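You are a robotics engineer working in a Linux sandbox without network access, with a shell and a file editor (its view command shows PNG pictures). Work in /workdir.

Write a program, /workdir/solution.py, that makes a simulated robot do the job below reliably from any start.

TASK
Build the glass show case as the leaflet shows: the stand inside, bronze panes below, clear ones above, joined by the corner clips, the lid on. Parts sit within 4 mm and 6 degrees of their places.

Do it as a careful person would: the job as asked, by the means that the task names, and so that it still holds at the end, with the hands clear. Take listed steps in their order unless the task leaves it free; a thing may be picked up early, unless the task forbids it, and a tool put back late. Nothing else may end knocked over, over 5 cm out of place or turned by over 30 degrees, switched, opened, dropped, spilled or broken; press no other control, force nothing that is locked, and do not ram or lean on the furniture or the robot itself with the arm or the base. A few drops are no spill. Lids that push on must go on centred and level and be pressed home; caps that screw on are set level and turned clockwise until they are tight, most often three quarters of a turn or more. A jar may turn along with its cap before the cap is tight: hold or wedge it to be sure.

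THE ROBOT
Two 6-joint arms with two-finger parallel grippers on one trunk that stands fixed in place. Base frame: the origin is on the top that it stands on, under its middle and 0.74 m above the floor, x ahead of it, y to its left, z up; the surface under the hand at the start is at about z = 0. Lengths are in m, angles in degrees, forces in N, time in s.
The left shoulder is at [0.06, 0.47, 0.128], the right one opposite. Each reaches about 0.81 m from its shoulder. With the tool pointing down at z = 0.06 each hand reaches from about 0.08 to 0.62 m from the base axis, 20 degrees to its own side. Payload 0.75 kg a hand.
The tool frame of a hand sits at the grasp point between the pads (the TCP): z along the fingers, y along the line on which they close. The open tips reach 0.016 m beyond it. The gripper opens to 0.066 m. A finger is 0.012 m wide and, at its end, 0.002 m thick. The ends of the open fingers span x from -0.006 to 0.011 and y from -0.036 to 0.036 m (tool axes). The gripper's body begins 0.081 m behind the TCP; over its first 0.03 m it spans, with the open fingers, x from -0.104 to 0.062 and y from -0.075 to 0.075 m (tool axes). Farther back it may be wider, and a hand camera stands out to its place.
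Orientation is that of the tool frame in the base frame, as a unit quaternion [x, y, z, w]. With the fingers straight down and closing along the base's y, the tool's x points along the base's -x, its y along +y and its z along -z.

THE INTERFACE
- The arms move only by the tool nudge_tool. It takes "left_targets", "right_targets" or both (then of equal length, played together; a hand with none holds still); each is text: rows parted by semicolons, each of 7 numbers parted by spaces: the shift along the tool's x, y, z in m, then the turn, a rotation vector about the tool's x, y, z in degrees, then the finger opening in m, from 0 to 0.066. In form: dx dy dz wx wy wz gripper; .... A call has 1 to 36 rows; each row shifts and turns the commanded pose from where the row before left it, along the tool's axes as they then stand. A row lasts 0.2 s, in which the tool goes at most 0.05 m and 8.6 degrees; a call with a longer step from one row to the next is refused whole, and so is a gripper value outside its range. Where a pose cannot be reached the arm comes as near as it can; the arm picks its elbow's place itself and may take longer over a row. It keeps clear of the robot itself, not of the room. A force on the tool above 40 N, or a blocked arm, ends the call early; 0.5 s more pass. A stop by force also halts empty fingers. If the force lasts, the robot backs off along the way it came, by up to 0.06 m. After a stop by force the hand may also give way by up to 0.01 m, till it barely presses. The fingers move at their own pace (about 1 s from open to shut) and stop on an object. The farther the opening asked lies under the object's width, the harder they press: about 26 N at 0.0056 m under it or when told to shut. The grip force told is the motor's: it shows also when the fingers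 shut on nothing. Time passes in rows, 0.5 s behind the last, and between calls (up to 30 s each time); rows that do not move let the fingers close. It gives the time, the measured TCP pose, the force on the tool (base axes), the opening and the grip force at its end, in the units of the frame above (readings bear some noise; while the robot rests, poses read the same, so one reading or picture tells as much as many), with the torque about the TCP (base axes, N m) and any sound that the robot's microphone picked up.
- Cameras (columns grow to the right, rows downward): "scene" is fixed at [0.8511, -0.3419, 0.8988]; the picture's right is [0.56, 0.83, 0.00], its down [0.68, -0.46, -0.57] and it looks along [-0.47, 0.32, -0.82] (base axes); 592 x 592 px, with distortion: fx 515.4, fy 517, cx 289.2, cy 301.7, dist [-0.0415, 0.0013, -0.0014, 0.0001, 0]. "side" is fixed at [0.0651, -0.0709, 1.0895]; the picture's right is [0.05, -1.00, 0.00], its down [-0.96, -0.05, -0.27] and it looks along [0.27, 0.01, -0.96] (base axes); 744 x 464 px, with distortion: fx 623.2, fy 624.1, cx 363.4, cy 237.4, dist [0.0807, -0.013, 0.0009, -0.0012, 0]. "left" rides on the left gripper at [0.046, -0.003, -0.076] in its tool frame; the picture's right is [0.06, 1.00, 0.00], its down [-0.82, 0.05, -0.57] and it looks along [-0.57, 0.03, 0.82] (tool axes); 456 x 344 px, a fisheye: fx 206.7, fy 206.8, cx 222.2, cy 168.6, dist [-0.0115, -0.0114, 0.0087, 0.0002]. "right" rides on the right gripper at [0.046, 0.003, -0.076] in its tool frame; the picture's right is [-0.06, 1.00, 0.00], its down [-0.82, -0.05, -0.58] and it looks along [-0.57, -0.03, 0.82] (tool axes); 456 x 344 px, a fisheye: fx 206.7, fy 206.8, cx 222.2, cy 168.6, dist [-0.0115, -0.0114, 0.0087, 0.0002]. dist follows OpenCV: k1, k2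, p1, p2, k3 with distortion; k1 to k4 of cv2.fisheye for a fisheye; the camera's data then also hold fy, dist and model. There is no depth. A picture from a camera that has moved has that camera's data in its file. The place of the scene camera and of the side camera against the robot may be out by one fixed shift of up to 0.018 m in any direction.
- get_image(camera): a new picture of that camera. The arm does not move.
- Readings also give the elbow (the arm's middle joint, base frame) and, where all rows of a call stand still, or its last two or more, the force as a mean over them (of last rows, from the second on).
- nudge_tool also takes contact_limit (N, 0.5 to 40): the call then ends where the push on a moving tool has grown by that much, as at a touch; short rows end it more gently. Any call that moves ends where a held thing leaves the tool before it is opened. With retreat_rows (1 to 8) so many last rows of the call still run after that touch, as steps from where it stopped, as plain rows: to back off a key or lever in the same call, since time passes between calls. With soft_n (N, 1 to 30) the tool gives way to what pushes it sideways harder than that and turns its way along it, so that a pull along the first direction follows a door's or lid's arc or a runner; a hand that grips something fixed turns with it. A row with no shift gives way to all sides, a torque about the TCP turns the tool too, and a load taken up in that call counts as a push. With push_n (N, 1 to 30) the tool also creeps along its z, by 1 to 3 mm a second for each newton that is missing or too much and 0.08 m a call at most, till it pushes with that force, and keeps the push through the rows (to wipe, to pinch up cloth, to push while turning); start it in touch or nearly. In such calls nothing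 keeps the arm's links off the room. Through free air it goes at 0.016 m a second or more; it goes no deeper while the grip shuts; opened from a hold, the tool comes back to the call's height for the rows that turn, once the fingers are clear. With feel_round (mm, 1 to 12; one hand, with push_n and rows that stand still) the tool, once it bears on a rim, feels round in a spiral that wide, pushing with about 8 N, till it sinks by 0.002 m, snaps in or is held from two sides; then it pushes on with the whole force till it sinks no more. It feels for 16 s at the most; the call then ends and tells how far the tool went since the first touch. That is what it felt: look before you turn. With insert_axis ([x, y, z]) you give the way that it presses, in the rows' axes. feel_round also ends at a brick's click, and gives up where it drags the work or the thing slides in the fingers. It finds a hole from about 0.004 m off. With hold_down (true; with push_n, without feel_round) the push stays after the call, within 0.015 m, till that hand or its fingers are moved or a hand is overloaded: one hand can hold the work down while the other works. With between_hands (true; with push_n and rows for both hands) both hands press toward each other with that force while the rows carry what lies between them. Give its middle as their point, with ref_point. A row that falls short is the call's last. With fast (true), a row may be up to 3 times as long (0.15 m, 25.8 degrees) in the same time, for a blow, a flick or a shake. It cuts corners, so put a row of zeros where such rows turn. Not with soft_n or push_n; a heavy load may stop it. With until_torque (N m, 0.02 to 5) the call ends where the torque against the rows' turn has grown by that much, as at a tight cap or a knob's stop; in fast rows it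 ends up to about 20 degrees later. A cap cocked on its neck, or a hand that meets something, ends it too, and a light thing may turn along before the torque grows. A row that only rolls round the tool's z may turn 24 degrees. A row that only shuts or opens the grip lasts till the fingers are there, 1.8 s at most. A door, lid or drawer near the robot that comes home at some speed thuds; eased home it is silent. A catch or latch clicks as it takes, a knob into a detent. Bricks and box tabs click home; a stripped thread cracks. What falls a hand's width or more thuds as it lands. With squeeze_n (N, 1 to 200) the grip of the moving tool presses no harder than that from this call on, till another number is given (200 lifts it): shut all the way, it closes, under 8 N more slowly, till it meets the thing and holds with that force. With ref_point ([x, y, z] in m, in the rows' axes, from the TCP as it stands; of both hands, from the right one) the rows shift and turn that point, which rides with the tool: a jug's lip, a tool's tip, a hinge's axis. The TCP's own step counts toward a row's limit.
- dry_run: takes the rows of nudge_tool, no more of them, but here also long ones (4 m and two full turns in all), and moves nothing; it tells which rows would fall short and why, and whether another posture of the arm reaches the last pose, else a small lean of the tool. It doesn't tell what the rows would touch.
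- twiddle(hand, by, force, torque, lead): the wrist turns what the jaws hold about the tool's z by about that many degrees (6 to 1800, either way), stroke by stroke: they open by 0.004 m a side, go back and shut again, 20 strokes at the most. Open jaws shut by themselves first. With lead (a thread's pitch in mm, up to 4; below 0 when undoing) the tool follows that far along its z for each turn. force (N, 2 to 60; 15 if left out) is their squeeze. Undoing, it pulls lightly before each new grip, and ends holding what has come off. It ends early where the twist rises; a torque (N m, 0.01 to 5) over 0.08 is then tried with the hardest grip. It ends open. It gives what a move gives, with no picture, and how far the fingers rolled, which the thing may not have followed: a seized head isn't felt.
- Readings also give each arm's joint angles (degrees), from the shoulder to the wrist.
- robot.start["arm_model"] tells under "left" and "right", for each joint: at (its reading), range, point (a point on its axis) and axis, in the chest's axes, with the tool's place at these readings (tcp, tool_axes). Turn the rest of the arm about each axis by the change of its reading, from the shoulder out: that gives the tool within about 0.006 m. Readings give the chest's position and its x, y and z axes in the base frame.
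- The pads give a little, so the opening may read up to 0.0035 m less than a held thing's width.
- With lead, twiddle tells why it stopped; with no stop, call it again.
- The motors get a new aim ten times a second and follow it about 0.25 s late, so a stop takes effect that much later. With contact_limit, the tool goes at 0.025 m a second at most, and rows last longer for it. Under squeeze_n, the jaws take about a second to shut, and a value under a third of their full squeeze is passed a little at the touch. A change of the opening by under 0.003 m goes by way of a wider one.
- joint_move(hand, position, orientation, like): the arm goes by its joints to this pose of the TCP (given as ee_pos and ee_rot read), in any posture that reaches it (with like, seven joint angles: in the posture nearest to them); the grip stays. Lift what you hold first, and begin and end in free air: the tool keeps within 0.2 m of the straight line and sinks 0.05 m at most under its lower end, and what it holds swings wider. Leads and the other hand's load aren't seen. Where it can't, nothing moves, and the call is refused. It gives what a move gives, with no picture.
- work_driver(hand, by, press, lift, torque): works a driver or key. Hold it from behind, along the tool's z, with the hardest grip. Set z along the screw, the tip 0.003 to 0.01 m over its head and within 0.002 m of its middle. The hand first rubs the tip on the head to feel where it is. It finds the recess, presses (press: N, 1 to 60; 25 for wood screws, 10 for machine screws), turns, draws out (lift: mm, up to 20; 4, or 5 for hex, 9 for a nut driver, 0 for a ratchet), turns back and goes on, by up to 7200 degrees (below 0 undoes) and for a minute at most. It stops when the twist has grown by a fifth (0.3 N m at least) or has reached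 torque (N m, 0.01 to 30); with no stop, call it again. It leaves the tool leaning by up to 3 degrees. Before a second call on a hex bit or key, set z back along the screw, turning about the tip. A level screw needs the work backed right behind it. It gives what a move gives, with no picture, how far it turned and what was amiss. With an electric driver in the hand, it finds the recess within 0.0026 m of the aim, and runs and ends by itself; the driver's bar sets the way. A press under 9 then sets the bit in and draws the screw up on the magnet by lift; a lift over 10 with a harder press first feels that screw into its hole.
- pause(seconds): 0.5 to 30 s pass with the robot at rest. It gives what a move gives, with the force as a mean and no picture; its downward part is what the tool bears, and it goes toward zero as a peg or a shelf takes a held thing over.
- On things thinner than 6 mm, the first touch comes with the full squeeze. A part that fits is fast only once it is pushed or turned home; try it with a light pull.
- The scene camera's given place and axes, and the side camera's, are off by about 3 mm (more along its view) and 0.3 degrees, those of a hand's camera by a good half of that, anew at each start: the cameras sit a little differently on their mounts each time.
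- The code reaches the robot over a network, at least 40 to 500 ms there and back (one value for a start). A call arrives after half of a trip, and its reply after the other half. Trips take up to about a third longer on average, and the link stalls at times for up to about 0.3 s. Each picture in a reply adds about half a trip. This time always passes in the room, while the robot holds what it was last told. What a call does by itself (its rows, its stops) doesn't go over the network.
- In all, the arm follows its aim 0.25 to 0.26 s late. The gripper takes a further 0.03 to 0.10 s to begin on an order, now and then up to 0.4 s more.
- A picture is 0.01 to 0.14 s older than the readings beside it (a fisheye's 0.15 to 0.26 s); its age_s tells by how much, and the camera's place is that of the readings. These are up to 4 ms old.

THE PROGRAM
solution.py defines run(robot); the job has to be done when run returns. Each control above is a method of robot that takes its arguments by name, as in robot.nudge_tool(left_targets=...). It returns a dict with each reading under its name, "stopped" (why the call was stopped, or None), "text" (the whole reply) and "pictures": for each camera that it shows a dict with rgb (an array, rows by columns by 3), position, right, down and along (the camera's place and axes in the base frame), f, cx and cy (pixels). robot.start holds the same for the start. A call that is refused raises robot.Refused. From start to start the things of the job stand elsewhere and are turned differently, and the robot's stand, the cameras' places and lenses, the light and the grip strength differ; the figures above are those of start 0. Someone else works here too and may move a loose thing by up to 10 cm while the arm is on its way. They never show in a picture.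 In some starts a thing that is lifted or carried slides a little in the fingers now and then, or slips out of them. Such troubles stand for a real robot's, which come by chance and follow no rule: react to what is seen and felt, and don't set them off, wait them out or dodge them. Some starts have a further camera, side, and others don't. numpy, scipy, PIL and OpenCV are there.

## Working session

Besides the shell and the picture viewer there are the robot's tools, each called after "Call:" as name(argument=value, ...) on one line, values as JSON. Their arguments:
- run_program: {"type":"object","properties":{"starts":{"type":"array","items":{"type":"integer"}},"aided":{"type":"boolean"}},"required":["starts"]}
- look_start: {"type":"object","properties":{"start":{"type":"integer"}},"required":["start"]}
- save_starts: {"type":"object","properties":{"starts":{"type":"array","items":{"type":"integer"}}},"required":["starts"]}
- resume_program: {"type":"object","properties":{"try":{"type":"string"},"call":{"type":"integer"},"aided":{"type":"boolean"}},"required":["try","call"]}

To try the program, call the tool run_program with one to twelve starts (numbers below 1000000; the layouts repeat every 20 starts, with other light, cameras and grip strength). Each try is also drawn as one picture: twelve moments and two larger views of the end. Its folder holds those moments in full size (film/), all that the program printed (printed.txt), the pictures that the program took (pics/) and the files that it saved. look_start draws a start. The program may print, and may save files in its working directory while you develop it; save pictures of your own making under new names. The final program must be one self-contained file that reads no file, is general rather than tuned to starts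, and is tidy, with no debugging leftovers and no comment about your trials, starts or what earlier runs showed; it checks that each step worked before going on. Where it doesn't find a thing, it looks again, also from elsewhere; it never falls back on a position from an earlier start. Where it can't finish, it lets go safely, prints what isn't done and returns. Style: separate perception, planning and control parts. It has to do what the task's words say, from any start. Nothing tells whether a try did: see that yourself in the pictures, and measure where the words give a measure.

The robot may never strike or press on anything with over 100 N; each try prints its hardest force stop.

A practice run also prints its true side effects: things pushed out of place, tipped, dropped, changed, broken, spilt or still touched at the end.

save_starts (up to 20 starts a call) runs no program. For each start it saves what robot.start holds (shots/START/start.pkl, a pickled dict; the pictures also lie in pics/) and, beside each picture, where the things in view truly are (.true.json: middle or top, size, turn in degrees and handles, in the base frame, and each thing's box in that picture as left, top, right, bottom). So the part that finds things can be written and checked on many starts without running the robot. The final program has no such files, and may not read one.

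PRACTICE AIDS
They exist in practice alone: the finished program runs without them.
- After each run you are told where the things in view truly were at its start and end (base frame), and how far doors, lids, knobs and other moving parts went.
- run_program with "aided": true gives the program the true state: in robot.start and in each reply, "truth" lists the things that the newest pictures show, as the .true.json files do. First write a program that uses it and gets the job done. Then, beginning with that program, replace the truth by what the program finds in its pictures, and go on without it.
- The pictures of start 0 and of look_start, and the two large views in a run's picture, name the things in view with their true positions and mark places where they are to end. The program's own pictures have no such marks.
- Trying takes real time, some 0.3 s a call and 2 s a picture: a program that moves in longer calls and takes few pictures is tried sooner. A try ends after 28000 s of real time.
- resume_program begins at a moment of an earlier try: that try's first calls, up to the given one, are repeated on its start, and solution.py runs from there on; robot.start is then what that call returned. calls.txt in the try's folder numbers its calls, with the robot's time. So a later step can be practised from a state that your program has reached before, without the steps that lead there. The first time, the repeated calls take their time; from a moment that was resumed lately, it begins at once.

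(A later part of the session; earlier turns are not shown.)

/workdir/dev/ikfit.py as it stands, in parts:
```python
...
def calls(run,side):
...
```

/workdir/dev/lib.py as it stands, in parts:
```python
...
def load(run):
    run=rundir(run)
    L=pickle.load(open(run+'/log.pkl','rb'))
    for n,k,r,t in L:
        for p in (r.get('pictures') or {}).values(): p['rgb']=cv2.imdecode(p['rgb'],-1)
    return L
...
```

Call:
run_program(starts=[580,581,582,584,586,588,589,590,592,594,597,599])

```text
start 580: the program ran to its end; ended at 1148 s after 528 calls; force stops 0; side effects: none; picture: runs/030_start580/film.png
truly, at the start (base frame, m): display stand middle [0.546, 0.351, 0.019], turned 83.0 degrees; case lid middle [0.364, -0.406, 0.037], turned -104.0 degrees; bronze pane middle [0.31, 0.175, 0.07], turned -90.0 degrees; clear pane middle [0.31, -0.175, 0.07], turned -90.0 degrees; corner clip middle [0.347, 0.368, 0.031], turned 16.0 degrees; bronze pane middle [0.352, 0.175, 0.07], turned -90.0 degrees; clear pane middle [0.352, -0.175, 0.07], turned -90.0 degrees; corner clip middle [0.307, 0.288, 0.031], turned 73.0 degrees; bronze pane middle [0.394, 0.175, 0.07], turned -90.0 degrees; clear pane middle [0.394, -0.175, 0.07], turned -90.0 degrees; corner clip middle [0.425, 0.382, 0.031], turned 103.0 degrees; bronze pane middle [0.436, 0.175, 0.07], turned -90.0 degrees; clear pane middle [0.436, -0.175, 0.07], turned -90.0 degrees; corner clip middle [0.389, 0.308, 0.031], turned -12.0 degrees; case plinth middle [0.305, 0.0, 0.029], turned -90.0 degrees; show case job board middle [0.335, 0.0, 0.016], turned -90.0 degrees
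truly, at the end (base frame, m): display stand middle [0.305, 0.001, 0.061], turned 59.0 degrees; case lid middle [0.305, 0.0, 0.26], turned 180.0 degrees; bronze pane middle [0.305, -0.061, 0.082], turned 0.0 degrees; clear pane middle [0.243, 0.0, 0.193], turned -90.0 degrees; corner clip middle [0.251, -0.052, 0.137], turned -180.0 degrees; bronze pane middle [0.366, 0.0, 0.082], turned -90.0 degrees; clear pane middle [0.304, -0.061, 0.193], turned 180.0 degrees; corner clip middle [0.251, 0.053, 0.137], turned 90.0 degrees; bronze pane middle [0.243, 0.001, 0.082], turned 90.0 degrees; clear pane middle [0.305, 0.062, 0.193], turned 0.0 degrees; corner clip middle [0.357, -0.052, 0.137], turned -90.0 degrees; bronze pane middle [0.304, 0.062, 0.082], turned -180.0 degrees; clear pane middle [0.366, 0.0, 0.193], turned -90.0 degrees; corner clip middle [0.357, 0.053, 0.137], turned 0.0 degrees; show case leaflet middle [0.61, -0.33, 0.133], turned -90.0 degrees
Setback: the right arm: stopped in row 1 (right hand): the held thing left the tool; the commanded pose is now the measured one.
The show case is built.

start 581: the program ran to its end; ended at 1169 s after 575 calls; force stops 0; side effects: none; picture: runs/030_start581/film.png
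truly, at the start (base frame, m): display stand middle [0.382, 0.41, 0.019], turned -172.0 degrees; case lid middle [0.307, -0.423, 0.037], turned -4.0 degrees; bronze pane middle [0.26, 0.125, 0.07], turned -90.0 degrees; clear pane middle [0.26, -0.225, 0.07], turned -90.0 degrees; corner clip middle [0.182, 0.337, 0.031], turned 101.0 degrees; bronze pane middle [0.302, 0.125, 0.07], turned -90.0 degrees; clear pane middle [0.302, -0.225, 0.07], turned -90.0 degrees; corner clip middle [0.229, 0.251, 0.031], turned -44.0 degrees; bronze pane middle [0.344, 0.125, 0.07], turned -90.0 degrees; clear pane middle [0.344, -0.225, 0.07], turned -90.0 degrees; corner clip middle [0.339, 0.407, 0.014], turned 151.0 degrees; bronze pane middle [0.386, 0.125, 0.07], turned -90.0 degrees; clear pane middle [0.386, -0.225, 0.07], turned -90.0 degrees; corner clip middle [0.335, 0.245, 0.031], turned -180.0 degrees; case plinth middle [0.255, -0.05, 0.029], turned -90.0 degrees; show case job board middle [0.285, -0.05, 0.016], turned -90.0 degrees
truly, at the end (base frame, m): display stand middle [0.255, -0.05, 0.061], turned 106.0 degrees; case lid middle [0.255, -0.049, 0.26], turned 179.0 degrees; bronze pane middle [0.194, -0.05, 0.082], turned -90.0 degrees; clear pane middle [0.254, 0.012, 0.193], turned 180.0 degrees; corner clip middle [0.308, 0.003, 0.137], turned 0.0 degrees; bronze pane middle [0.255, -0.111, 0.082], turned 180.0 degrees; clear pane middle [0.194, -0.05, 0.193], turned 90.0 degrees; corner clip middle [0.202, 0.003, 0.137], turned 90.0 degrees; bronze pane middle [0.316, -0.05, 0.082], turned -90.0 degrees; clear pane middle [0.255, -0.111, 0.193], turned -180.0 degrees; corner clip middle [0.308, -0.103, 0.137], turned -90.0 degrees; bronze pane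 middle [0.256, 0.011, 0.082], turned -180.0 degrees; clear pane middle [0.316, -0.05, 0.193], turned -90.0 degrees; corner clip middle [0.202, -0.103, 0.137], turned -180.0 degrees; show case leaflet middle [0.56, -0.38, 0.133], turned -90.0 degrees; case plinth middle [0.255, -0.05, 0.029], turned -90.0 degrees
Setback: the bronze pane lay badly in the fingers.
Setback: the clip is not where it was.
Setback: the clear pane slipped out of the right hand.
The show case is built.

start 582: the program ran to its end; ended at 1349 s after 619 calls; force stops 0; side effects: none; picture: runs/030_start582/film.png
truly, at the start (base frame, m): display stand middle [0.499, 0.326, 0.049], turned -139.0 degrees; case lid middle [0.325, -0.379, 0.037], turned 57.0 degrees; bronze pane middle [0.31, 0.175, 0.07], turned -90.0 degrees; clear pane middle [0.31, -0.175, 0.07], turned -90.0 degrees; corner clip middle [0.309, 0.406, 0.031], turned 150.0 degrees; bronze pane middle [0.352, 0.175, 0.07], turned -90.0 degrees; clear pane middle [0.352, -0.175, 0.07], turned -90.0 degrees; corner clip middle [0.29, 0.303, 0.031], turned 177.0 degrees; bronze pane middle [0.394, 0.175, 0.07], turned -90.0 degrees; clear pane middle [0.394, -0.175, 0.07], turned -90.0 degrees; corner clip middle [0.393, 0.444, 0.008], turned 158.0 degrees; bronze pane middle [0.436, 0.175, 0.07], turned -90.0 degrees; clear pane middle [0.436, -0.175, 0.07], turned -90.0 degrees; corner clip middle [0.404, 0.357, 0.031], turned -133.0 degrees; case plinth middle [0.305, 0.0, 0.029], turned -90.0 degrees; show case job board middle [0.335, 0.0, 0.016], turned -90.0 degrees
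truly, at the end (base frame, m): display stand middle [0.305, 0.0, 0.061], turned -154.0 degrees; case lid middle [0.305, 0.0, 0.26], turned 0.0 degrees; bronze pane middle [0.305, 0.061, 0.082], turned 0.0 degrees; clear pane middle [0.366, 0.0, 0.193], turned -90.0 degrees; corner clip middle [0.252, -0.052, 0.137], turned -180.0 degrees; bronze pane middle [0.366, 0.0, 0.082], turned 90.0 degrees; clear pane middle [0.243, -0.001, 0.193], turned -90.0 degrees; corner clip middle [0.252, 0.052, 0.137], turned 90.0 degrees; bronze pane middle [0.244, 0.0, 0.082], turned 90.0 degrees; clear pane middle [0.304, 0.061, 0.193], turned 0.0 degrees; corner clip middle [0.358, -0.052, 0.137], turned -90.0 degrees; bronze pane middle [0.304, -0.061, 0.082], turned 0.0 degrees; clear pane middle [0.305, -0.061, 0.193], turned -180.0 degrees; corner clip middle [0.358, 0.052, 0.137], turned 0.0 degrees; show case leaflet middle [0.61, -0.33, 0.133], turned -90.0 degrees
Setback: there is no free way for the left arm.
Setback: the bronze pane has slid in the fingers.
The show case is built.

start 584: the program ran to its end; ended at 938 s after 463 calls; force stops 0; side effects: none; picture: runs/030_start584/film.png
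truly, at the start (base frame, m): display stand middle [0.443, 0.265, 0.049], turned 168.0 degrees; case lid middle [0.29, -0.473, 0.036], turned -127.0 degrees; bronze pane middle [0.26, 0.125, 0.07], turned -90.0 degrees; clear pane middle [0.26, -0.225, 0.07], turned -90.0 degrees; corner clip middle [0.318, 0.4, 0.016], turned -166.0 degrees; bronze pane middle [0.302, 0.125, 0.07], turned -90.0 degrees; clear pane middle [0.302, -0.225, 0.07], turned -90.0 degrees; corner clip middle [0.229, 0.248, 0.031], turned -92.0 degrees; bronze pane middle [0.344, 0.125, 0.07], turned -90.0 degrees; clear pane middle [0.344, -0.225, 0.07], turned -90.0 degrees; corner clip middle [0.335, 0.339, 0.031], turned 29.0 degrees; bronze pane middle [0.386, 0.125, 0.07], turned -90.0 degrees; clear pane middle [0.386, -0.225, 0.07], turned -90.0 degrees; corner clip middle [0.34, 0.235, 0.031], turned -44.0 degrees; show case leaflet middle [0.561, -0.398, 0.133], turned -90.0 degrees; case plinth middle [0.255, -0.05, 0.029], turned -90.0 degrees
truly, at the end (base frame, m): display stand middle [0.255, -0.051, 0.061], turned -117.0 degrees; case lid middle [0.256, -0.05, 0.26], turned 90.0 degrees; bronze pane middle [0.255, -0.111, 0.082], turned 180.0 degrees; clear pane middle [0.257, -0.112, 0.193], turned 0.0 degrees; corner clip middle [0.203, 0.003, 0.137], turned 90.0 degrees; bronze pane middle [0.194, -0.05, 0.082], turned -90.0 degrees; clear pane middle [0.194, -0.049, 0.193], turned 90.0 degrees; corner clip middle [0.203, -0.103, 0.137], turned 180.0 degrees; bronze pane middle [0.317, -0.05, 0.082], turned 90.0 degrees; clear pane middle [0.256, 0.011, 0.193], turned 180.0 degrees; corner clip middle [0.309, -0.103, 0.137], turned -90.0 degrees; bronze pane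 middle [0.256, 0.011, 0.082], turned 180.0 degrees; clear pane middle [0.317, -0.049, 0.193], turned -90.0 degrees; corner clip middle [0.309, 0.003, 0.137], turned 0.0 degrees; show case leaflet middle [0.561, -0.398, 0.133], turned -90.0 degrees; case plinth middle [0.255, -0.05, 0.029], turned -90.0 degrees
The show case is built.

start 586: the program ran to its end; ended at 885 s after 483 calls; force stops 0; side effects: none; picture: runs/030_start586/film.png
truly, at the start (base frame, m): display stand middle [0.43, 0.455, 0.019], turned 178.0 degrees; case lid middle [0.335, -0.414, 0.037], turned -177.0 degrees; bronze pane middle [0.31, 0.175, 0.07], turned -90.0 degrees; clear pane middle [0.31, -0.175, 0.07], turned -90.0 degrees; corner clip middle [0.262, 0.402, 0.031], turned -24.0 degrees; bronze pane middle [0.352, 0.175, 0.07], turned -90.0 degrees; clear pane middle [0.352, -0.175, 0.07], turned -90.0 degrees; corner clip middle [0.267, 0.344, 0.031], turned -167.0 degrees; bronze pane middle [0.394, 0.175, 0.07], turned -90.0 degrees; clear pane middle [0.394, -0.175, 0.07], turned -90.0 degrees; corner clip middle [0.333, 0.419, 0.031], turned -50.0 degrees; bronze pane middle [0.436, 0.175, 0.07], turned -90.0 degrees; clear pane middle [0.436, -0.175, 0.07], turned -90.0 degrees; corner clip middle [0.334, 0.331, 0.031], turned -52.0 degrees; case plinth middle [0.305, 0.0, 0.029], turned -90.0 degrees; show case job board middle [0.335, 0.0, 0.016], turned -90.0 degrees
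truly, at the end (base frame, m): display stand middle [0.305, 0.001, 0.061], turned 82.0 degrees; case lid middle [0.304, 0.0, 0.26], turned 180.0 degrees; bronze pane middle [0.305, -0.061, 0.082], turned 0.0 degrees; clear pane middle [0.366, -0.001, 0.193], turned -90.0 degrees; corner clip middle [0.252, -0.053, 0.137], turned -180.0 degrees; bronze pane middle [0.366, 0.0, 0.082], turned -90.0 degrees; clear pane middle [0.244, 0.0, 0.193], turned 90.0 degrees; corner clip middle [0.358, -0.053, 0.137], turned -90.0 degrees; bronze pane middle [0.244, 0.001, 0.082], turned 90.0 degrees; clear pane middle [0.306, 0.062, 0.193], turned 0.0 degrees; corner clip middle [0.252, 0.054, 0.137], turned 90.0 degrees; bronze pane middle [0.305, 0.062, 0.082], turned -180.0 degrees; clear pane middle [0.306, -0.062, 0.193], turned -180.0 degrees; corner clip middle [0.358, 0.054, 0.137], turned 0.0 degrees; show case leaflet middle [0.61, -0.33, 0.133], turned -90.0 degrees
The show case is built.

start 588: the program ran to its end; ended at 967 s after 489 calls; force stops 0; side effects: none; picture: runs/030_start588/film.png
truly, at the start (base frame, m): display stand middle [0.445, 0.239, 0.049], turned -21.0 degrees; case lid middle [0.342, -0.467, 0.037], turned -144.0 degrees; bronze pane middle [0.26, 0.125, 0.07], turned -90.0 degrees; clear pane middle [0.26, -0.225, 0.07], turned -90.0 degrees; corner clip middle [0.223, 0.323, 0.031], turned 51.0 degrees; bronze pane middle [0.302, 0.125, 0.07], turned -90.0 degrees; clear pane middle [0.302, -0.225, 0.07], turned -90.0 degrees; corner clip middle [0.266, 0.254, 0.031], turned 100.0 degrees; bronze pane middle [0.344, 0.125, 0.07], turned -90.0 degrees; clear pane middle [0.344, -0.225, 0.07], turned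 -90.0 degrees; corner clip middle [0.294, 0.412, 0.008], turned -169.0 degrees; bronze pane middle [0.386, 0.125, 0.07], turned -90.0 degrees; clear pane middle [0.386, -0.225, 0.07], turned -90.0 degrees; corner clip middle [0.345, 0.29, 0.031], turned -28.0 degrees; show case leaflet middle [0.56, -0.38, 0.133], turned -90.0 degrees; case plinth middle [0.255, -0.05, 0.029], turned -90.0 degrees
truly, at the end (base frame, m): display stand middle [0.255, -0.05, 0.061], turned 54.0 degrees; case lid middle [0.257, -0.048, 0.26], turned 180.0 degrees; bronze pane middle [0.255, -0.111, 0.082], turned -180.0 degrees; clear pane middle [0.317, -0.048, 0.193], turned -90.0 degrees; corner clip middle [0.308, 0.004, 0.137], turned 0.0 degrees; bronze pane middle [0.193, -0.05, 0.082], turned -90.0 degrees; clear pane middle [0.255, -0.11, 0.193], turned 180.0 degrees; corner clip middle [0.202, 0.004, 0.137], turned 90.0 degrees; bronze pane middle [0.316, -0.05, 0.082], turned -90.0 degrees; clear pane middle [0.256, 0.013, 0.193], turned -180.0 degrees; corner clip middle [0.308, -0.102, 0.137], turned 0.0 degrees; bronze pane middle [0.255, 0.012, 0.082], turned 0.0 degrees; clear pane middle [0.194, -0.049, 0.193], turned -90.0 degrees; corner clip middle [0.201, -0.102, 0.137], turned 180.0 degrees; show case leaflet middle [0.56, -0.38, 0.133], turned -90.0 degrees; case plinth middle [0.255, -0.05, 0.029], turned -90.0 degrees
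Setback: the clear pane lay badly in the fingers.
The show case is built.

start 589: the program ran to its end; ended at 1133 s after 616 calls; force stops 0; side effects: none; picture: runs/030_start589/film.png
truly, at the start (base frame, m): display stand middle [0.387, 0.254, 0.049], turned 132.0 degrees; case lid middle [0.298, -0.485, 0.034], turned 1.0 degrees; bronze pane middle [0.26, 0.125, 0.07], turned -90.0 degrees; clear pane middle [0.26, -0.225, 0.07], turned -90.0 degrees; corner clip middle [0.242, 0.396, 0.016], turned 174.0 degrees; bronze pane middle [0.302, 0.125, 0.07], turned -90.0 degrees; clear pane middle [0.302, -0.225, 0.07], turned -90.0 degrees; corner clip middle [0.196, 0.269, 0.031], turned 113.0 degrees; bronze pane middle [0.344, 0.125, 0.07], turned -90.0 degrees; clear pane middle [0.344, -0.225, 0.07], turned -90.0 degrees; corner clip middle [0.303, 0.39, 0.016], turned -145.0 degrees; bronze pane middle [0.386, 0.125, 0.07], turned -90.0 degrees; clear pane middle [0.386, -0.225, 0.07], turned -90.0 degrees; corner clip middle [0.316, 0.264, 0.031], turned -144.0 degrees; show case leaflet middle [0.56, -0.38, 0.133], turned -90.0 degrees; case plinth middle [0.255, -0.05, 0.029], turned -90.0 degrees
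truly, at the end (base frame, m): display stand middle [0.254, -0.049, 0.061], turned 99.0 degrees; case lid middle [0.256, -0.048, 0.26], turned 180.0 degrees; bronze pane middle [0.254, -0.11, 0.082], turned 180.0 degrees; clear pane middle [0.255, 0.013, 0.193], turned 180.0 degrees; corner clip middle [0.202, -0.102, 0.137], turned 180.0 degrees; bronze pane middle [0.316, -0.049, 0.082], turned -90.0 degrees; clear pane middle [0.317, -0.049, 0.193], turned -90.0 degrees; corner clip middle [0.308, -0.102, 0.137], turned -90.0 degrees; bronze pane middle [0.255, 0.012, 0.082], turned 180.0 degrees; clear pane middle [0.194, -0.048, 0.193], turned 90.0 degrees; corner clip middle [0.203, 0.005, 0.137], turned 90.0 degrees; bronze pane middle [0.194, -0.049, 0.082], turned -90.0 degrees; clear pane middle [0.256, -0.11, 0.193], turned 0.0 degrees; corner clip middle [0.308, 0.004, 0.137], turned 0.0 degrees; show case leaflet middle [0.56, -0.38, 0.133], turned -90.0 degrees; case plinth middle [0.255, -0.049, 0.029], turned -90.0 degrees
The show case is built.

start 590: the program ran to its end; ended at 896 s after 499 calls; force stops 0; side effects: none; picture: runs/030_start590/film.png
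truly, at the start (base frame, m): display stand middle [0.404, 0.319, 0.049], turned 61.0 degrees; case lid middle [0.31, -0.426, 0.037], turned 129.0 degrees; bronze pane middle [0.26, 0.125, 0.07], turned -90.0 degrees; clear pane middle [0.26, -0.225, 0.07], turned -90.0 degrees; corner clip middle [0.206, 0.407, 0.014], turned 24.0 degrees; bronze pane middle [0.302, 0.125, 0.07], turned -90.0 degrees; clear pane middle [0.302, -0.225, 0.07], turned -90.0 degrees; corner clip middle [0.243, 0.293, 0.031], turned 100.0 degrees; bronze pane middle [0.344, 0.125, 0.07], turned -90.0 degrees; clear pane middle [0.344, -0.225, 0.07], turned -90.0 degrees; corner clip middle [0.375, 0.403, 0.016], turned 120.0 degrees; bronze pane middle [0.386, 0.125, 0.07], turned -90.0 degrees; clear pane middle [0.386, -0.225, 0.07], turned -90.0 degrees; corner clip middle [0.324, 0.269, 0.031], turned 102.0 degrees; case plinth middle [0.255, -0.05, 0.029], turned -90.0 degrees; show case job board middle [0.285, -0.05, 0.016], turned -90.0 degrees
truly, at the end (base frame, m): display stand middle [0.255, -0.05, 0.061], turned 17.0 degrees; case lid middle [0.255, -0.048, 0.26], turned 90.0 degrees; bronze pane middle [0.255, -0.111, 0.082], turned -180.0 degrees; clear pane middle [0.255, 0.012, 0.193], turned -180.0 degrees; corner clip middle [0.308, -0.103, 0.137], turned 0.0 degrees; bronze pane middle [0.316, -0.05, 0.082], turned -90.0 degrees; clear pane middle [0.316, -0.049, 0.193], turned -90.0 degrees; corner clip middle [0.308, 0.003, 0.137], turned 0.0 degrees; bronze pane middle [0.255, 0.011, 0.082], turned 0.0 degrees; clear pane middle [0.254, -0.111, 0.193], turned -180.0 degrees; corner clip middle [0.203, 0.003, 0.137], turned 90.0 degrees; bronze pane middle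 [0.194, -0.051, 0.082], turned 90.0 degrees; clear pane middle [0.194, -0.05, 0.193], turned 90.0 degrees; corner clip middle [0.202, -0.103, 0.137], turned -180.0 degrees; show case leaflet middle [0.56, -0.38, 0.133], turned -90.0 degrees; case plinth middle [0.255, -0.05, 0.029], turned -90.0 degrees
Setback: the bronze pane lay badly in the fingers.
The show case is built.

start 592: the program ran to its end; ended at 914 s after 480 calls; force stops 0; side effects: none; picture: runs/030_start592/film.png
truly, at the start (base frame, m): display stand middle [0.535, 0.374, 0.034], turned -126.0 degrees; case lid middle [0.382, -0.412, 0.037], turned 113.0 degrees; bronze pane middle [0.31, 0.175, 0.07], turned -90.0 degrees; clear pane middle [0.31, -0.175, 0.07], turned -90.0 degrees; corner clip middle [0.315, 0.4, 0.031], turned 103.0 degrees; bronze pane middle [0.352, 0.175, 0.07], turned -90.0 degrees; clear pane middle [0.352, -0.175, 0.07], turned -90.0 degrees; corner clip middle [0.291, 0.3, 0.031], turned 137.0 degrees; bronze pane middle [0.394, 0.175, 0.07], turned -90.0 degrees; clear pane middle [0.394, -0.175, 0.07], turned -90.0 degrees; corner clip middle [0.364, 0.415, 0.031], turned 15.0 degrees; bronze pane middle [0.436, 0.175, 0.07], turned -90.0 degrees; clear pane middle [0.436, -0.175, 0.07], turned -90.0 degrees; corner clip middle [0.385, 0.295, 0.031], turned -180.0 degrees; case plinth middle [0.305, 0.0, 0.029], turned -90.0 degrees; show case job board middle [0.335, 0.0, 0.016], turned -90.0 degrees
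truly, at the end (base frame, m): display stand middle [0.305, 0.0, 0.061], turned -66.0 degrees; case lid middle [0.305, 0.0, 0.26], turned 90.0 degrees; bronze pane middle [0.305, -0.061, 0.082], turned 0.0 degrees; clear pane middle [0.306, 0.062, 0.193], turned 0.0 degrees; corner clip middle [0.358, -0.053, 0.137], turned -90.0 degrees; bronze pane middle [0.367, 0.0, 0.082], turned -90.0 degrees; clear pane middle [0.367, -0.001, 0.193], turned -90.0 degrees; corner clip middle [0.252, -0.053, 0.137], turned -180.0 degrees; bronze pane middle [0.244, 0.001, 0.082], turned 90.0 degrees; clear pane middle [0.304, -0.061, 0.193], turned 180.0 degrees; corner clip middle [0.359, 0.053, 0.137], turned 0.0 degrees; bronze pane middle [0.305, 0.061, 0.082], turned 180.0 degrees; clear pane middle [0.244, 0.0, 0.193], turned -90.0 degrees; corner clip middle [0.252, 0.053, 0.137], turned 90.0 degrees; show case leaflet middle [0.61, -0.33, 0.133], turned -90.0 degrees
The show case is built.

start 594: the program ran to its end; ended at 921 s after 526 calls; force stops 0; side effects: none; picture: runs/030_start594/film.png
truly, at the start (base frame, m): display stand middle [0.465, 0.348, 0.049], turned -154.0 degrees; case lid middle [0.347, -0.443, 0.037], turned 176.0 degrees; bronze pane middle [0.31, 0.125, 0.07], turned -90.0 degrees; clear pane middle [0.31, -0.225, 0.07], turned -90.0 degrees; corner clip middle [0.355, 0.322, 0.031], turned 176.0 degrees; bronze pane middle [0.352, 0.125, 0.07], turned -90.0 degrees; clear pane middle [0.352, -0.225, 0.07], turned -90.0 degrees; corner clip middle [0.293, 0.271, 0.031], turned -34.0 degrees; bronze pane middle [0.394, 0.125, 0.07], turned -90.0 degrees; clear pane middle [0.394, -0.225, 0.07], turned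 -90.0 degrees; corner clip middle [0.396, 0.372, 0.031], turned -137.0 degrees; bronze pane middle [0.436, 0.125, 0.07], turned -90.0 degrees; clear pane middle [0.436, -0.225, 0.07], turned -90.0 degrees; corner clip middle [0.408, 0.243, 0.031], turned 157.0 degrees; case plinth middle [0.305, -0.05, 0.029], turned -90.0 degrees; show case leaflet middle [0.61, -0.38, 0.133], turned -90.0 degrees
truly, at the end (base frame, m): display stand middle [0.305, -0.049, 0.061], turned 177.0 degrees; case lid middle [0.305, -0.049, 0.26], turned 0.0 degrees; bronze pane middle [0.305, -0.111, 0.082], turned -180.0 degrees; clear pane middle [0.306, 0.012, 0.193], turned 180.0 degrees; corner clip middle [0.359, 0.004, 0.137], turned 0.0 degrees; bronze pane middle [0.367, -0.05, 0.082], turned -90.0 degrees; clear pane middle [0.367, -0.049, 0.193], turned -90.0 degrees; corner clip middle [0.252, -0.102, 0.137], turned -180.0 degrees; bronze pane middle [0.305, 0.012, 0.082], turned -180.0 degrees; clear pane middle [0.306, -0.11, 0.193], turned -180.0 degrees; corner clip middle [0.359, -0.102, 0.137], turned -90.0 degrees; bronze pane middle [0.243, -0.05, 0.082], turned -90.0 degrees; clear pane middle [0.243, -0.05, 0.193], turned -90.0 degrees; corner clip middle [0.251, 0.004, 0.137], turned 90.0 degrees; show case leaflet middle [0.61, -0.38, 0.133], turned -90.0 degrees; case plinth middle [0.305, -0.05, 0.029], turned -90.0 degrees
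The show case is built.

start 597: the program ran to its end; ended at 888 s after 485 calls; force stops 0; side effects: none; picture: runs/030_start597/film.png
truly, at the start (base frame, m): display stand middle [0.428, 0.26, 0.049], turned -84.0 degrees; case lid middle [0.342, -0.484, 0.035], turned -116.0 degrees; bronze pane middle [0.26, 0.125, 0.07], turned -90.0 degrees; clear pane middle [0.26, -0.225, 0.07], turned -90.0 degrees; corner clip middle [0.273, 0.356, 0.031], turned -56.0 degrees; bronze pane middle [0.302, 0.125, 0.07], turned -90.0 degrees; clear pane middle [0.302, -0.225, 0.07], turned -90.0 degrees; corner clip middle [0.277, 0.243, 0.031], turned -134.0 degrees; bronze pane middle [0.344, 0.125, 0.07], turned -90.0 degrees; clear pane middle [0.344, -0.225, 0.07], turned -90.0 degrees; corner clip middle [0.36, 0.402, 0.016], turned 51.0 degrees; bronze pane middle [0.386, 0.125, 0.07], turned -90.0 degrees; clear pane middle [0.386, -0.225, 0.07], turned -90.0 degrees; corner clip middle [0.335, 0.245, 0.031], turned 180.0 degrees; case plinth middle [0.255, -0.05, 0.029], turned -90.0 degrees; show case job board middle [0.285, -0.05, 0.016], turned -90.0 degrees
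truly, at the end (base frame, m): display stand middle [0.255, -0.051, 0.061], turned 51.0 degrees; case lid middle [0.254, -0.051, 0.26], turned 90.0 degrees; bronze pane middle [0.255, -0.112, 0.082], turned -180.0 degrees; clear pane middle [0.255, -0.112, 0.193], turned 180.0 degrees; corner clip middle [0.203, -0.103, 0.137], turned 180.0 degrees; bronze pane middle [0.316, -0.051, 0.082], turned -90.0 degrees; clear pane middle [0.194, -0.05, 0.193], turned 90.0 degrees; corner clip middle [0.203, 0.004, 0.137], turned 90.0 degrees; bronze pane middle [0.255, 0.012, 0.082], turned 0.0 degrees; clear pane middle [0.256, 0.012, 0.193], turned -180.0 degrees; corner clip middle [0.308, 0.004, 0.137], turned 0.0 degrees; bronze pane middle [0.194, -0.051, 0.082], turned -90.0 degrees; clear pane middle [0.316, -0.049, 0.193], turned -90.0 degrees; corner clip middle [0.308, -0.103, 0.137], turned -90.0 degrees; show case leaflet middle [0.56, -0.38, 0.133], turned -90.0 degrees; case plinth middle [0.255, -0.051, 0.029], turned -90.0 degrees
The show case is built.

start 599: the program ran to its end; ended at 802 s after 462 calls; force stops 0; side effects: none; picture: runs/030_start599/film.png
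truly, at the start (base frame, m): display stand middle [0.47, 0.348, 0.034], turned -51.0 degrees; case lid middle [0.292, -0.464, 0.037], turned 142.0 degrees; bronze pane middle [0.26, 0.125, 0.07], turned -90.0 degrees; clear pane middle [0.26, -0.225, 0.07], turned -90.0 degrees; corner clip middle [0.214, 0.33, 0.031], turned -32.0 degrees; bronze pane middle [0.302, 0.125, 0.07], turned -90.0 degrees; clear pane middle [0.302, -0.225, 0.07], turned -90.0 degrees; corner clip middle [0.292, 0.225, 0.031], turned -80.0 degrees; bronze pane middle [0.344, 0.125, 0.07], turned -90.0 degrees; clear pane middle [0.344, -0.225, 0.07], turned -90.0 degrees; corner clip middle [0.314, 0.408, 0.016], turned -70.0 degrees; bronze pane middle [0.386, 0.125, 0.07], turned -90.0 degrees; clear pane middle [0.386, -0.225, 0.07], turned -90.0 degrees; corner clip middle [0.335, 0.245, 0.031], turned -180.0 degrees; case plinth middle [0.255, -0.05, 0.029], turned -90.0 degrees; show case job board middle [0.285, -0.05, 0.016], turned -90.0 degrees
truly, at the end (base frame, m): display stand middle [0.256, -0.051, 0.061], turned -95.0 degrees; case lid middle [0.256, -0.049, 0.26], turned 0.0 degrees; bronze pane middle [0.255, -0.112, 0.082], turned -180.0 degrees; clear pane middle [0.255, 0.012, 0.193], turned -180.0 degrees; corner clip middle [0.203, -0.104, 0.137], turned -180.0 degrees; bronze pane middle [0.317, -0.05, 0.082], turned -90.0 degrees; clear pane middle [0.317, -0.049, 0.193], turned -90.0 degrees; corner clip middle [0.203, 0.002, 0.137], turned 90.0 degrees; bronze pane middle [0.255, 0.011, 0.082], turned -180.0 degrees; clear pane middle [0.255, -0.111, 0.193], turned -180.0 degrees; corner clip middle [0.308, 0.003, 0.137], turned 1.0 degrees; bronze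 pane middle [0.194, -0.051, 0.082], turned -90.0 degrees; clear pane middle [0.194, -0.051, 0.193], turned 90.0 degrees; corner clip middle [0.309, -0.104, 0.137], turned -90.0 degrees; show case leaflet middle [0.561, -0.401, 0.133], turned -90.0 degrees; case plinth middle [0.256, -0.05, 0.029], turned -90.0 degrees
The show case is built.
```

```bash
cd /workdir; ls runs/030_start580; cat dev/tally.py | head -30; grep -n -i "left the tool\|thud\|stopped" runs/030_start58[01]/calls.txt | head; head -5 runs/030_start580/calls.txt | cut -c1-300
```

```text
calls.txt
film
film.png
pics
printed.txt
solution.py
import sys,glob,collections,re
for pat in sys.argv[1:]:
    C=collections.defaultdict(collections.Counter)
    for f in sorted(glob.glob('runs/%s_*/trace.txt'%pat)):
        name=None
        for l in open(f):
            w=l.split()
            if w[1]=='FETCH': name=w[2]
            if w[1]=='insert': n=0
            if w[1]=='FAILED': n+=1
            if w[1]=='ENTERED':
                C[name][n]+=1
                if n>1: print('  ',f[5:17],w[0],name,n)
            if 'would not go in' in l: C[name]['X']+=1;print('  ',f[5:17],w[0],name,'X')
    print(pat,{k:dict(v) for k,v in C.items()})
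1 1.3 s joint_move
2 1.6 s get_image
3 3.1 s joint_move
4 3.5 s get_image
5 7.3 s nudge_tool
```

View /workdir/runs/030_start580/film.png

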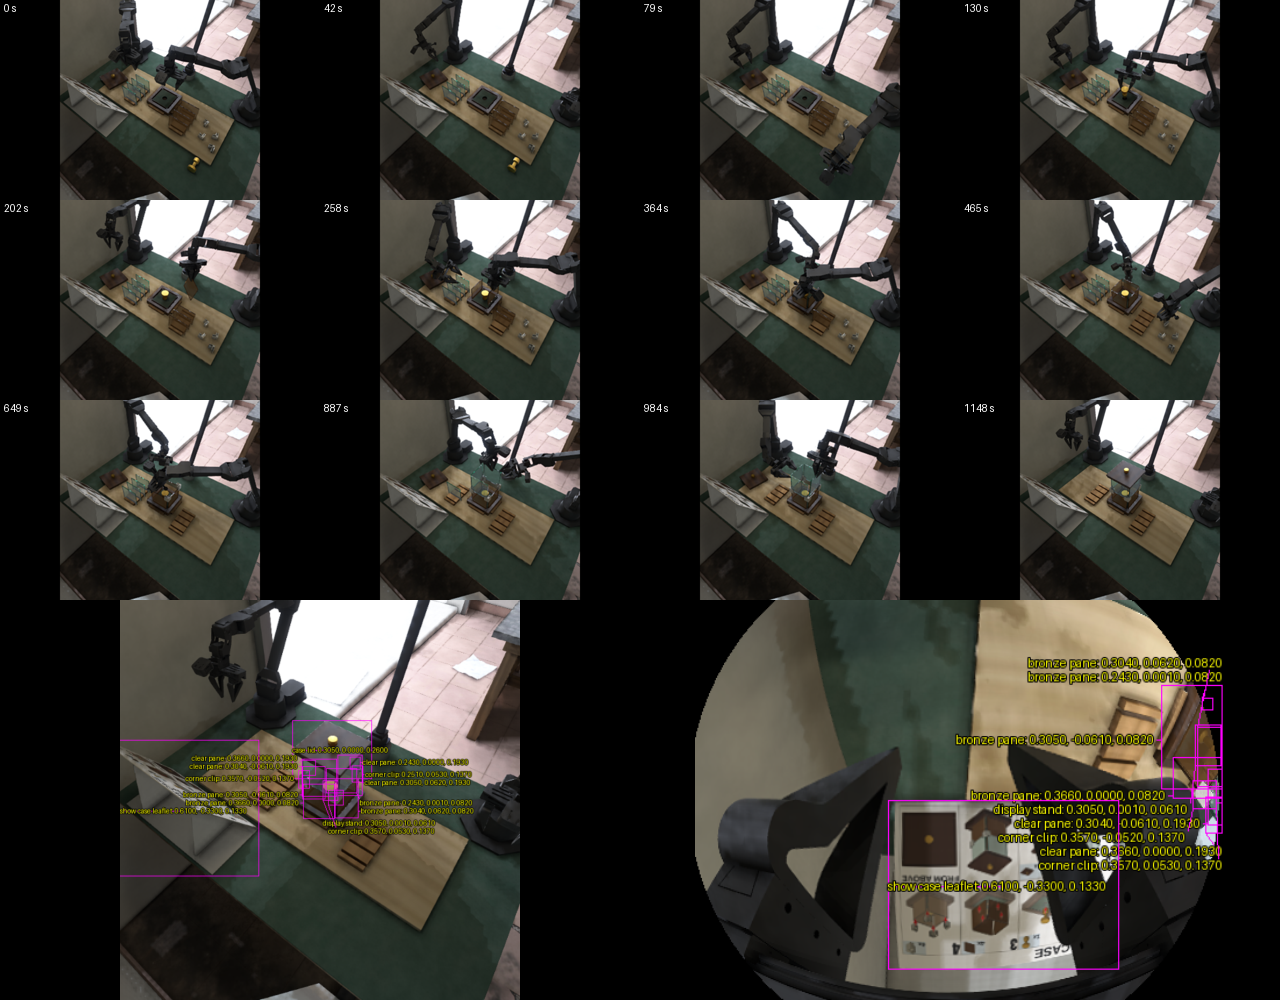

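View /workdir/runs/030_start581/film.png

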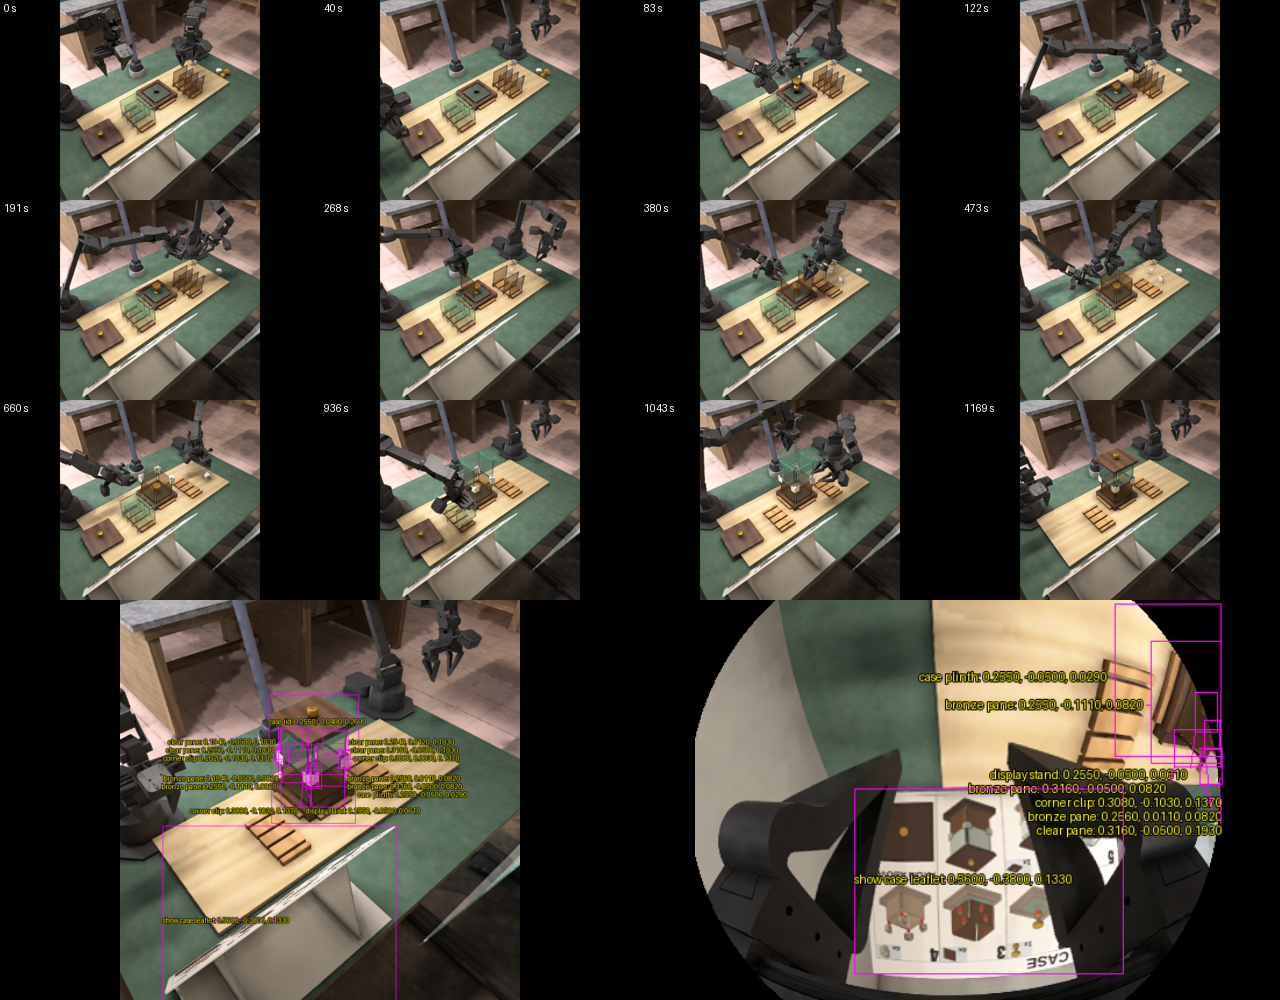

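```bash
cd /workdir; grep -n joint_move runs/030_start58[012]/calls.txt; ls runs/030_start580/pics | head -5; ls runs/030_start580/pics | wc -l; python3 - <<'E'
import re
for s in (580,581,582):
    L=[l.split() for l in open(f'runs/030_start{s}/calls.txt')]
    t=[float(l[1]) for l in L]
    print(s,[(L[i+1][0],round(t[i]),round(t[i+1]-t[i])) for i in range(len(t)-1) if t[i+1]-t[i]>14])
E
```

```text
runs/030_start580/calls.txt:1:1 1.3 s joint_move
runs/030_start580/calls.txt:3:3 3.1 s joint_move
runs/030_start580/calls.txt:479:479 1040.4 s joint_move
runs/030_start580/calls.txt:480:480 1041.5 s joint_move
runs/030_start581/calls.txt:1:1 1.3 s joint_move
runs/030_start581/calls.txt:3:3 2.7 s joint_move
runs/030_start582/calls.txt:1:1 1.6 s joint_move
runs/030_start582/calls.txt:3:3 3.5 s joint_move
000_left.json
000_left.png
000_right.json
000_right.png
000_scene.json
394
580 [('23', 48, 21), ('64', 157, 15), ('176', 404, 15)]
581 [('23', 41, 19), ('79', 166, 16), ('91', 195, 17), ('103', 231, 21), ('348', 712, 17), ('354', 736, 22), ('500', 1004, 20)]
582 [('23', 50, 22), ('73', 182, 38), ('104', 286, 15), ('165', 417, 17)]
```

```bash
cd /workdir; python3 - <<'E'
import glob,cv2,numpy as np
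def sheet(run,lo,hi,name,n=6):
    F=[f for f in sorted(glob.glob(f'runs/{run}/pics/*.png'))]
    import json
    idx=[(int(f.split('/')[-1].split('_')[0]),f) for f in F]
    return idx
for r in ('030_start580','030_start581'):
    idx=sheet(r,0,0,'');print(r,len(idx),idx[-3:])
E
sed -n 470,500p runs/030_start580/calls.txt | tr '\n' ';'; echo; sed -n 478,512p runs/030_start581/calls.txt | tr '\n' ';'
```

```text
030_start580 197 [(574, 'runs/030_start580/pics/574_left.png'), (577, 'runs/030_start580/pics/577_left.png'), (578, 'runs/030_start580/pics/578_right.png')]
030_start581 218 [(620, 'runs/030_start581/pics/620_left.png'), (624, 'runs/030_start581/pics/624_left.png'), (625, 'runs/030_start581/pics/625_right.png')]
470 1019.7 s get_image;471 1029.0 s nudge_tool;472 1029.2 s get_image;473 1032.2 s nudge_tool;474 1033.6 s nudge_tool;475 1035.0 s nudge_tool;476 1037.3 s nudge_tool;477 1037.6 s get_image;478 1039.4 s nudge_tool;479 1040.4 s joint_move;480 1041.5 s joint_move;481 1042.9 s nudge_tool;482 1045.7 s nudge_tool;483 1048.2 s nudge_tool;484 1048.5 s get_image;485 1051.7 s nudge_tool;486 1052.0 s get_image;487 1058.8 s nudge_tool;488 1059.1 s get_image;489 1065.6 s nudge_tool;490 1065.9 s get_image;491 1076.8 s nudge_tool;492 1079.2 s nudge_tool;493 1079.5 s get_image;494 1082.5 s nudge_tool;495 1084.2 s nudge_tool;496 1086.4 s nudge_tool;497 1086.7 s get_image;498 1093.8 s nudge_tool;499 1099.5 s nudge_tool;500 1105.1 s nudge_tool;
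478 965.4 s nudge_tool;479 965.5 s get_image;480 965.8 s get_image;481 970.0 s nudge_tool;482 970.2 s get_image;483 972.9 s nudge_tool;484 974.4 s nudge_tool;485 976.2 s nudge_tool;486 977.5 s nudge_tool;487 981.0 s nudge_tool;488 982.9 s nudge_tool;489 983.0 s get_image;490 988.2 s nudge_tool;491 988.4 s get_image;492 993.1 s nudge_tool;493 993.2 s get_image;494 997.2 s nudge_tool;495 997.4 s get_image;496 1000.4 s nudge_tool;497 1000.6 s get_image;498 1003.5 s nudge_tool;499 1003.7 s get_image;500 1023.4 s nudge_tool;501 1024.8 s nudge_tool;502 1025.0 s get_image;503 1027.6 s nudge_tool;504 1028.9 s nudge_tool;505 1030.3 s nudge_tool;506 1032.2 s nudge_tool;507 1032.3 s get_image;508 1034.0 s nudge_tool;509 1034.2 s get_image;510 1042.8 s nudge_tool;511 1043.7 s nudge_tool;512 1054.5 s nudge_tool;
```

```bash
cd /workdir; cat > dev/sheet.py <<'E'
import glob,cv2,numpy as np,sys
def pics(run):
    F=[f for f in sorted(glob.glob(f'/workdir/runs/{run}/pics/*.png')) if not f.split('/')[-1].startswith('000')]
    C=[int(l.split()[0]) for l in open(f'/workdir/runs/{run}/calls.txt') if 'get_image' in l]
    return dict(zip(C[::-1],F[::-1]))
ims=[]
for a in sys.argv[1:]:
    run,calls=a.split(':');P=pics(run)
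    for c in calls.split(','):
        c=min(P,key=lambda k:abs(k-int(c)));im=cv2.imread(P[c]);cv2.putText(im,f'{run[-3:]} {c}',(4,16),0,.55,(0,255,255),2);ims.append(im)
cols=4;h,w=ims[0].shape[:2];W=np.zeros((h*((len(ims)+cols-1)//cols),w*cols,3),np.uint8)
for k,i in enumerate(ims):W[k//cols*h:k//cols*h+h,k%cols*w:k%cols*w+w]=i[:h,:w]
cv2.imwrite('/workdir/v/a.png',W)
E
python3 dev/sheet.py 030_start580:472,477,484,486 030_start581:482,489,493,502
```

```text
(no output)
```

View /workdir/v/a.png

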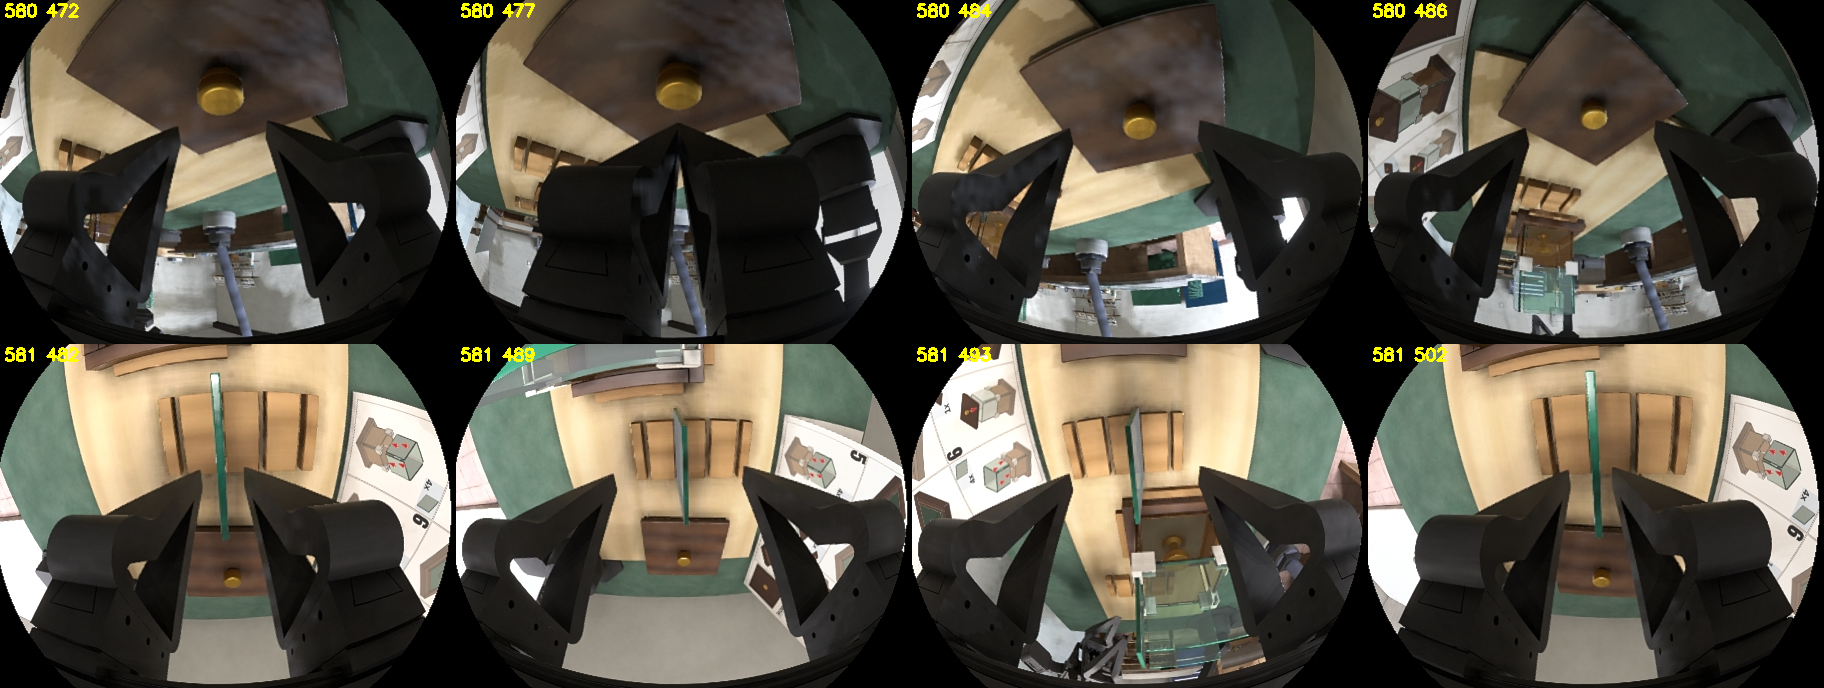

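```bash
cd /workdir; cat > dev/t48.py <<'E'
import glob,pickle,numpy as np,sys
np.set_printoptions(suppress=True,precision=1,linewidth=200)
for d in sorted(sum((glob.glob(f'/workdir/runs/{p}_*') for p in sys.argv[1:]),[])):
    try: L=pickle.load(open(d+'/log.pkl','rb'))
    except Exception as e: continue
    last={};pl=None;clear=[]
    for n,k,r,t in L:
        T=r.get('truth') or []
        for x in T:
            last[x['name']]=x
        c=[x for x in T if x['name']=='clear pane' and x['centre'][2]>.18]
        if len(c)==4: clear=c
    if 'case lid' not in last or last['case lid']['centre'][2]<.25: continue
    p=np.array(last['case plinth']['centre'])[:2]
    lid=(np.array(last['case lid']['centre'])[:2]-p)*1000
    cl=[(np.array(x['centre'])[:2]-p)*1000 for x in clear];cl=[c-61*np.round(c/61) for c in cl]
    print(d[-12:],lid,'%.1f'%np.linalg.norm(lid),last['case lid'].get('turn'),'clear max %.1f'%max([np.linalg.norm(c) for c in cl],default=-1),[x.get('tilt') for x in clear])
E
python3 dev/t48.py 020 021 023 024 025 026
```

```text
020_start345 [2. 2.] 2.8 None clear max 2.2 [0, 0, 1, 1]
021_start364 [2. 2.] 2.8 None clear max 1.4 [1, 1, 1, 1]
021_start373 [2. 1.] 2.2 None clear max 2.2 [0, 1, 0, 0]
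021_start375 [0. 1.] 1.0 None clear max 1.0 [1, 0, 0, 0]
021_start376 [1. 0.] 1.0 None clear max 1.4 [0, 0, 0, 0]
026_start352 [-1. -2.] 2.2 None clear max 1.4 [1, 0, 2, 0]
026_start462 [1. 0.] 1.0 None clear max 2.2 [0, 0, 0, 1]
026_start470 [-1.  1.] 1.4 None clear max 1.4 [0, 1, 0, 0]
026_start480 [1. 0.] 1.0 None clear max 1.4 [0, 0, 0, 0]
026_start481 [-1.  1.] 1.4 None clear max 3.0 [1, 0, 0, 1]
026_start484 [2. 2.] 2.8 None clear max 2.2 [1, 0, 1, 1]
026_start486 [-2.  0.] 2.0 None clear max 1.0 [1, 0, 1, 0]
026_start488 [1. 1.] 1.4 None clear max 3.2 [0, 1, 0, 1]
026_start489 [1. 1.] 1.4 None clear max 2.0 [0, 0, 1, 0]
026_start494 [1. 1.] 1.4 None clear max 2.2 [0, 0, 1, 1]
026_start497 [0. 1.] 1.0 None clear max 2.0 [0, 0, 0, 1]
```

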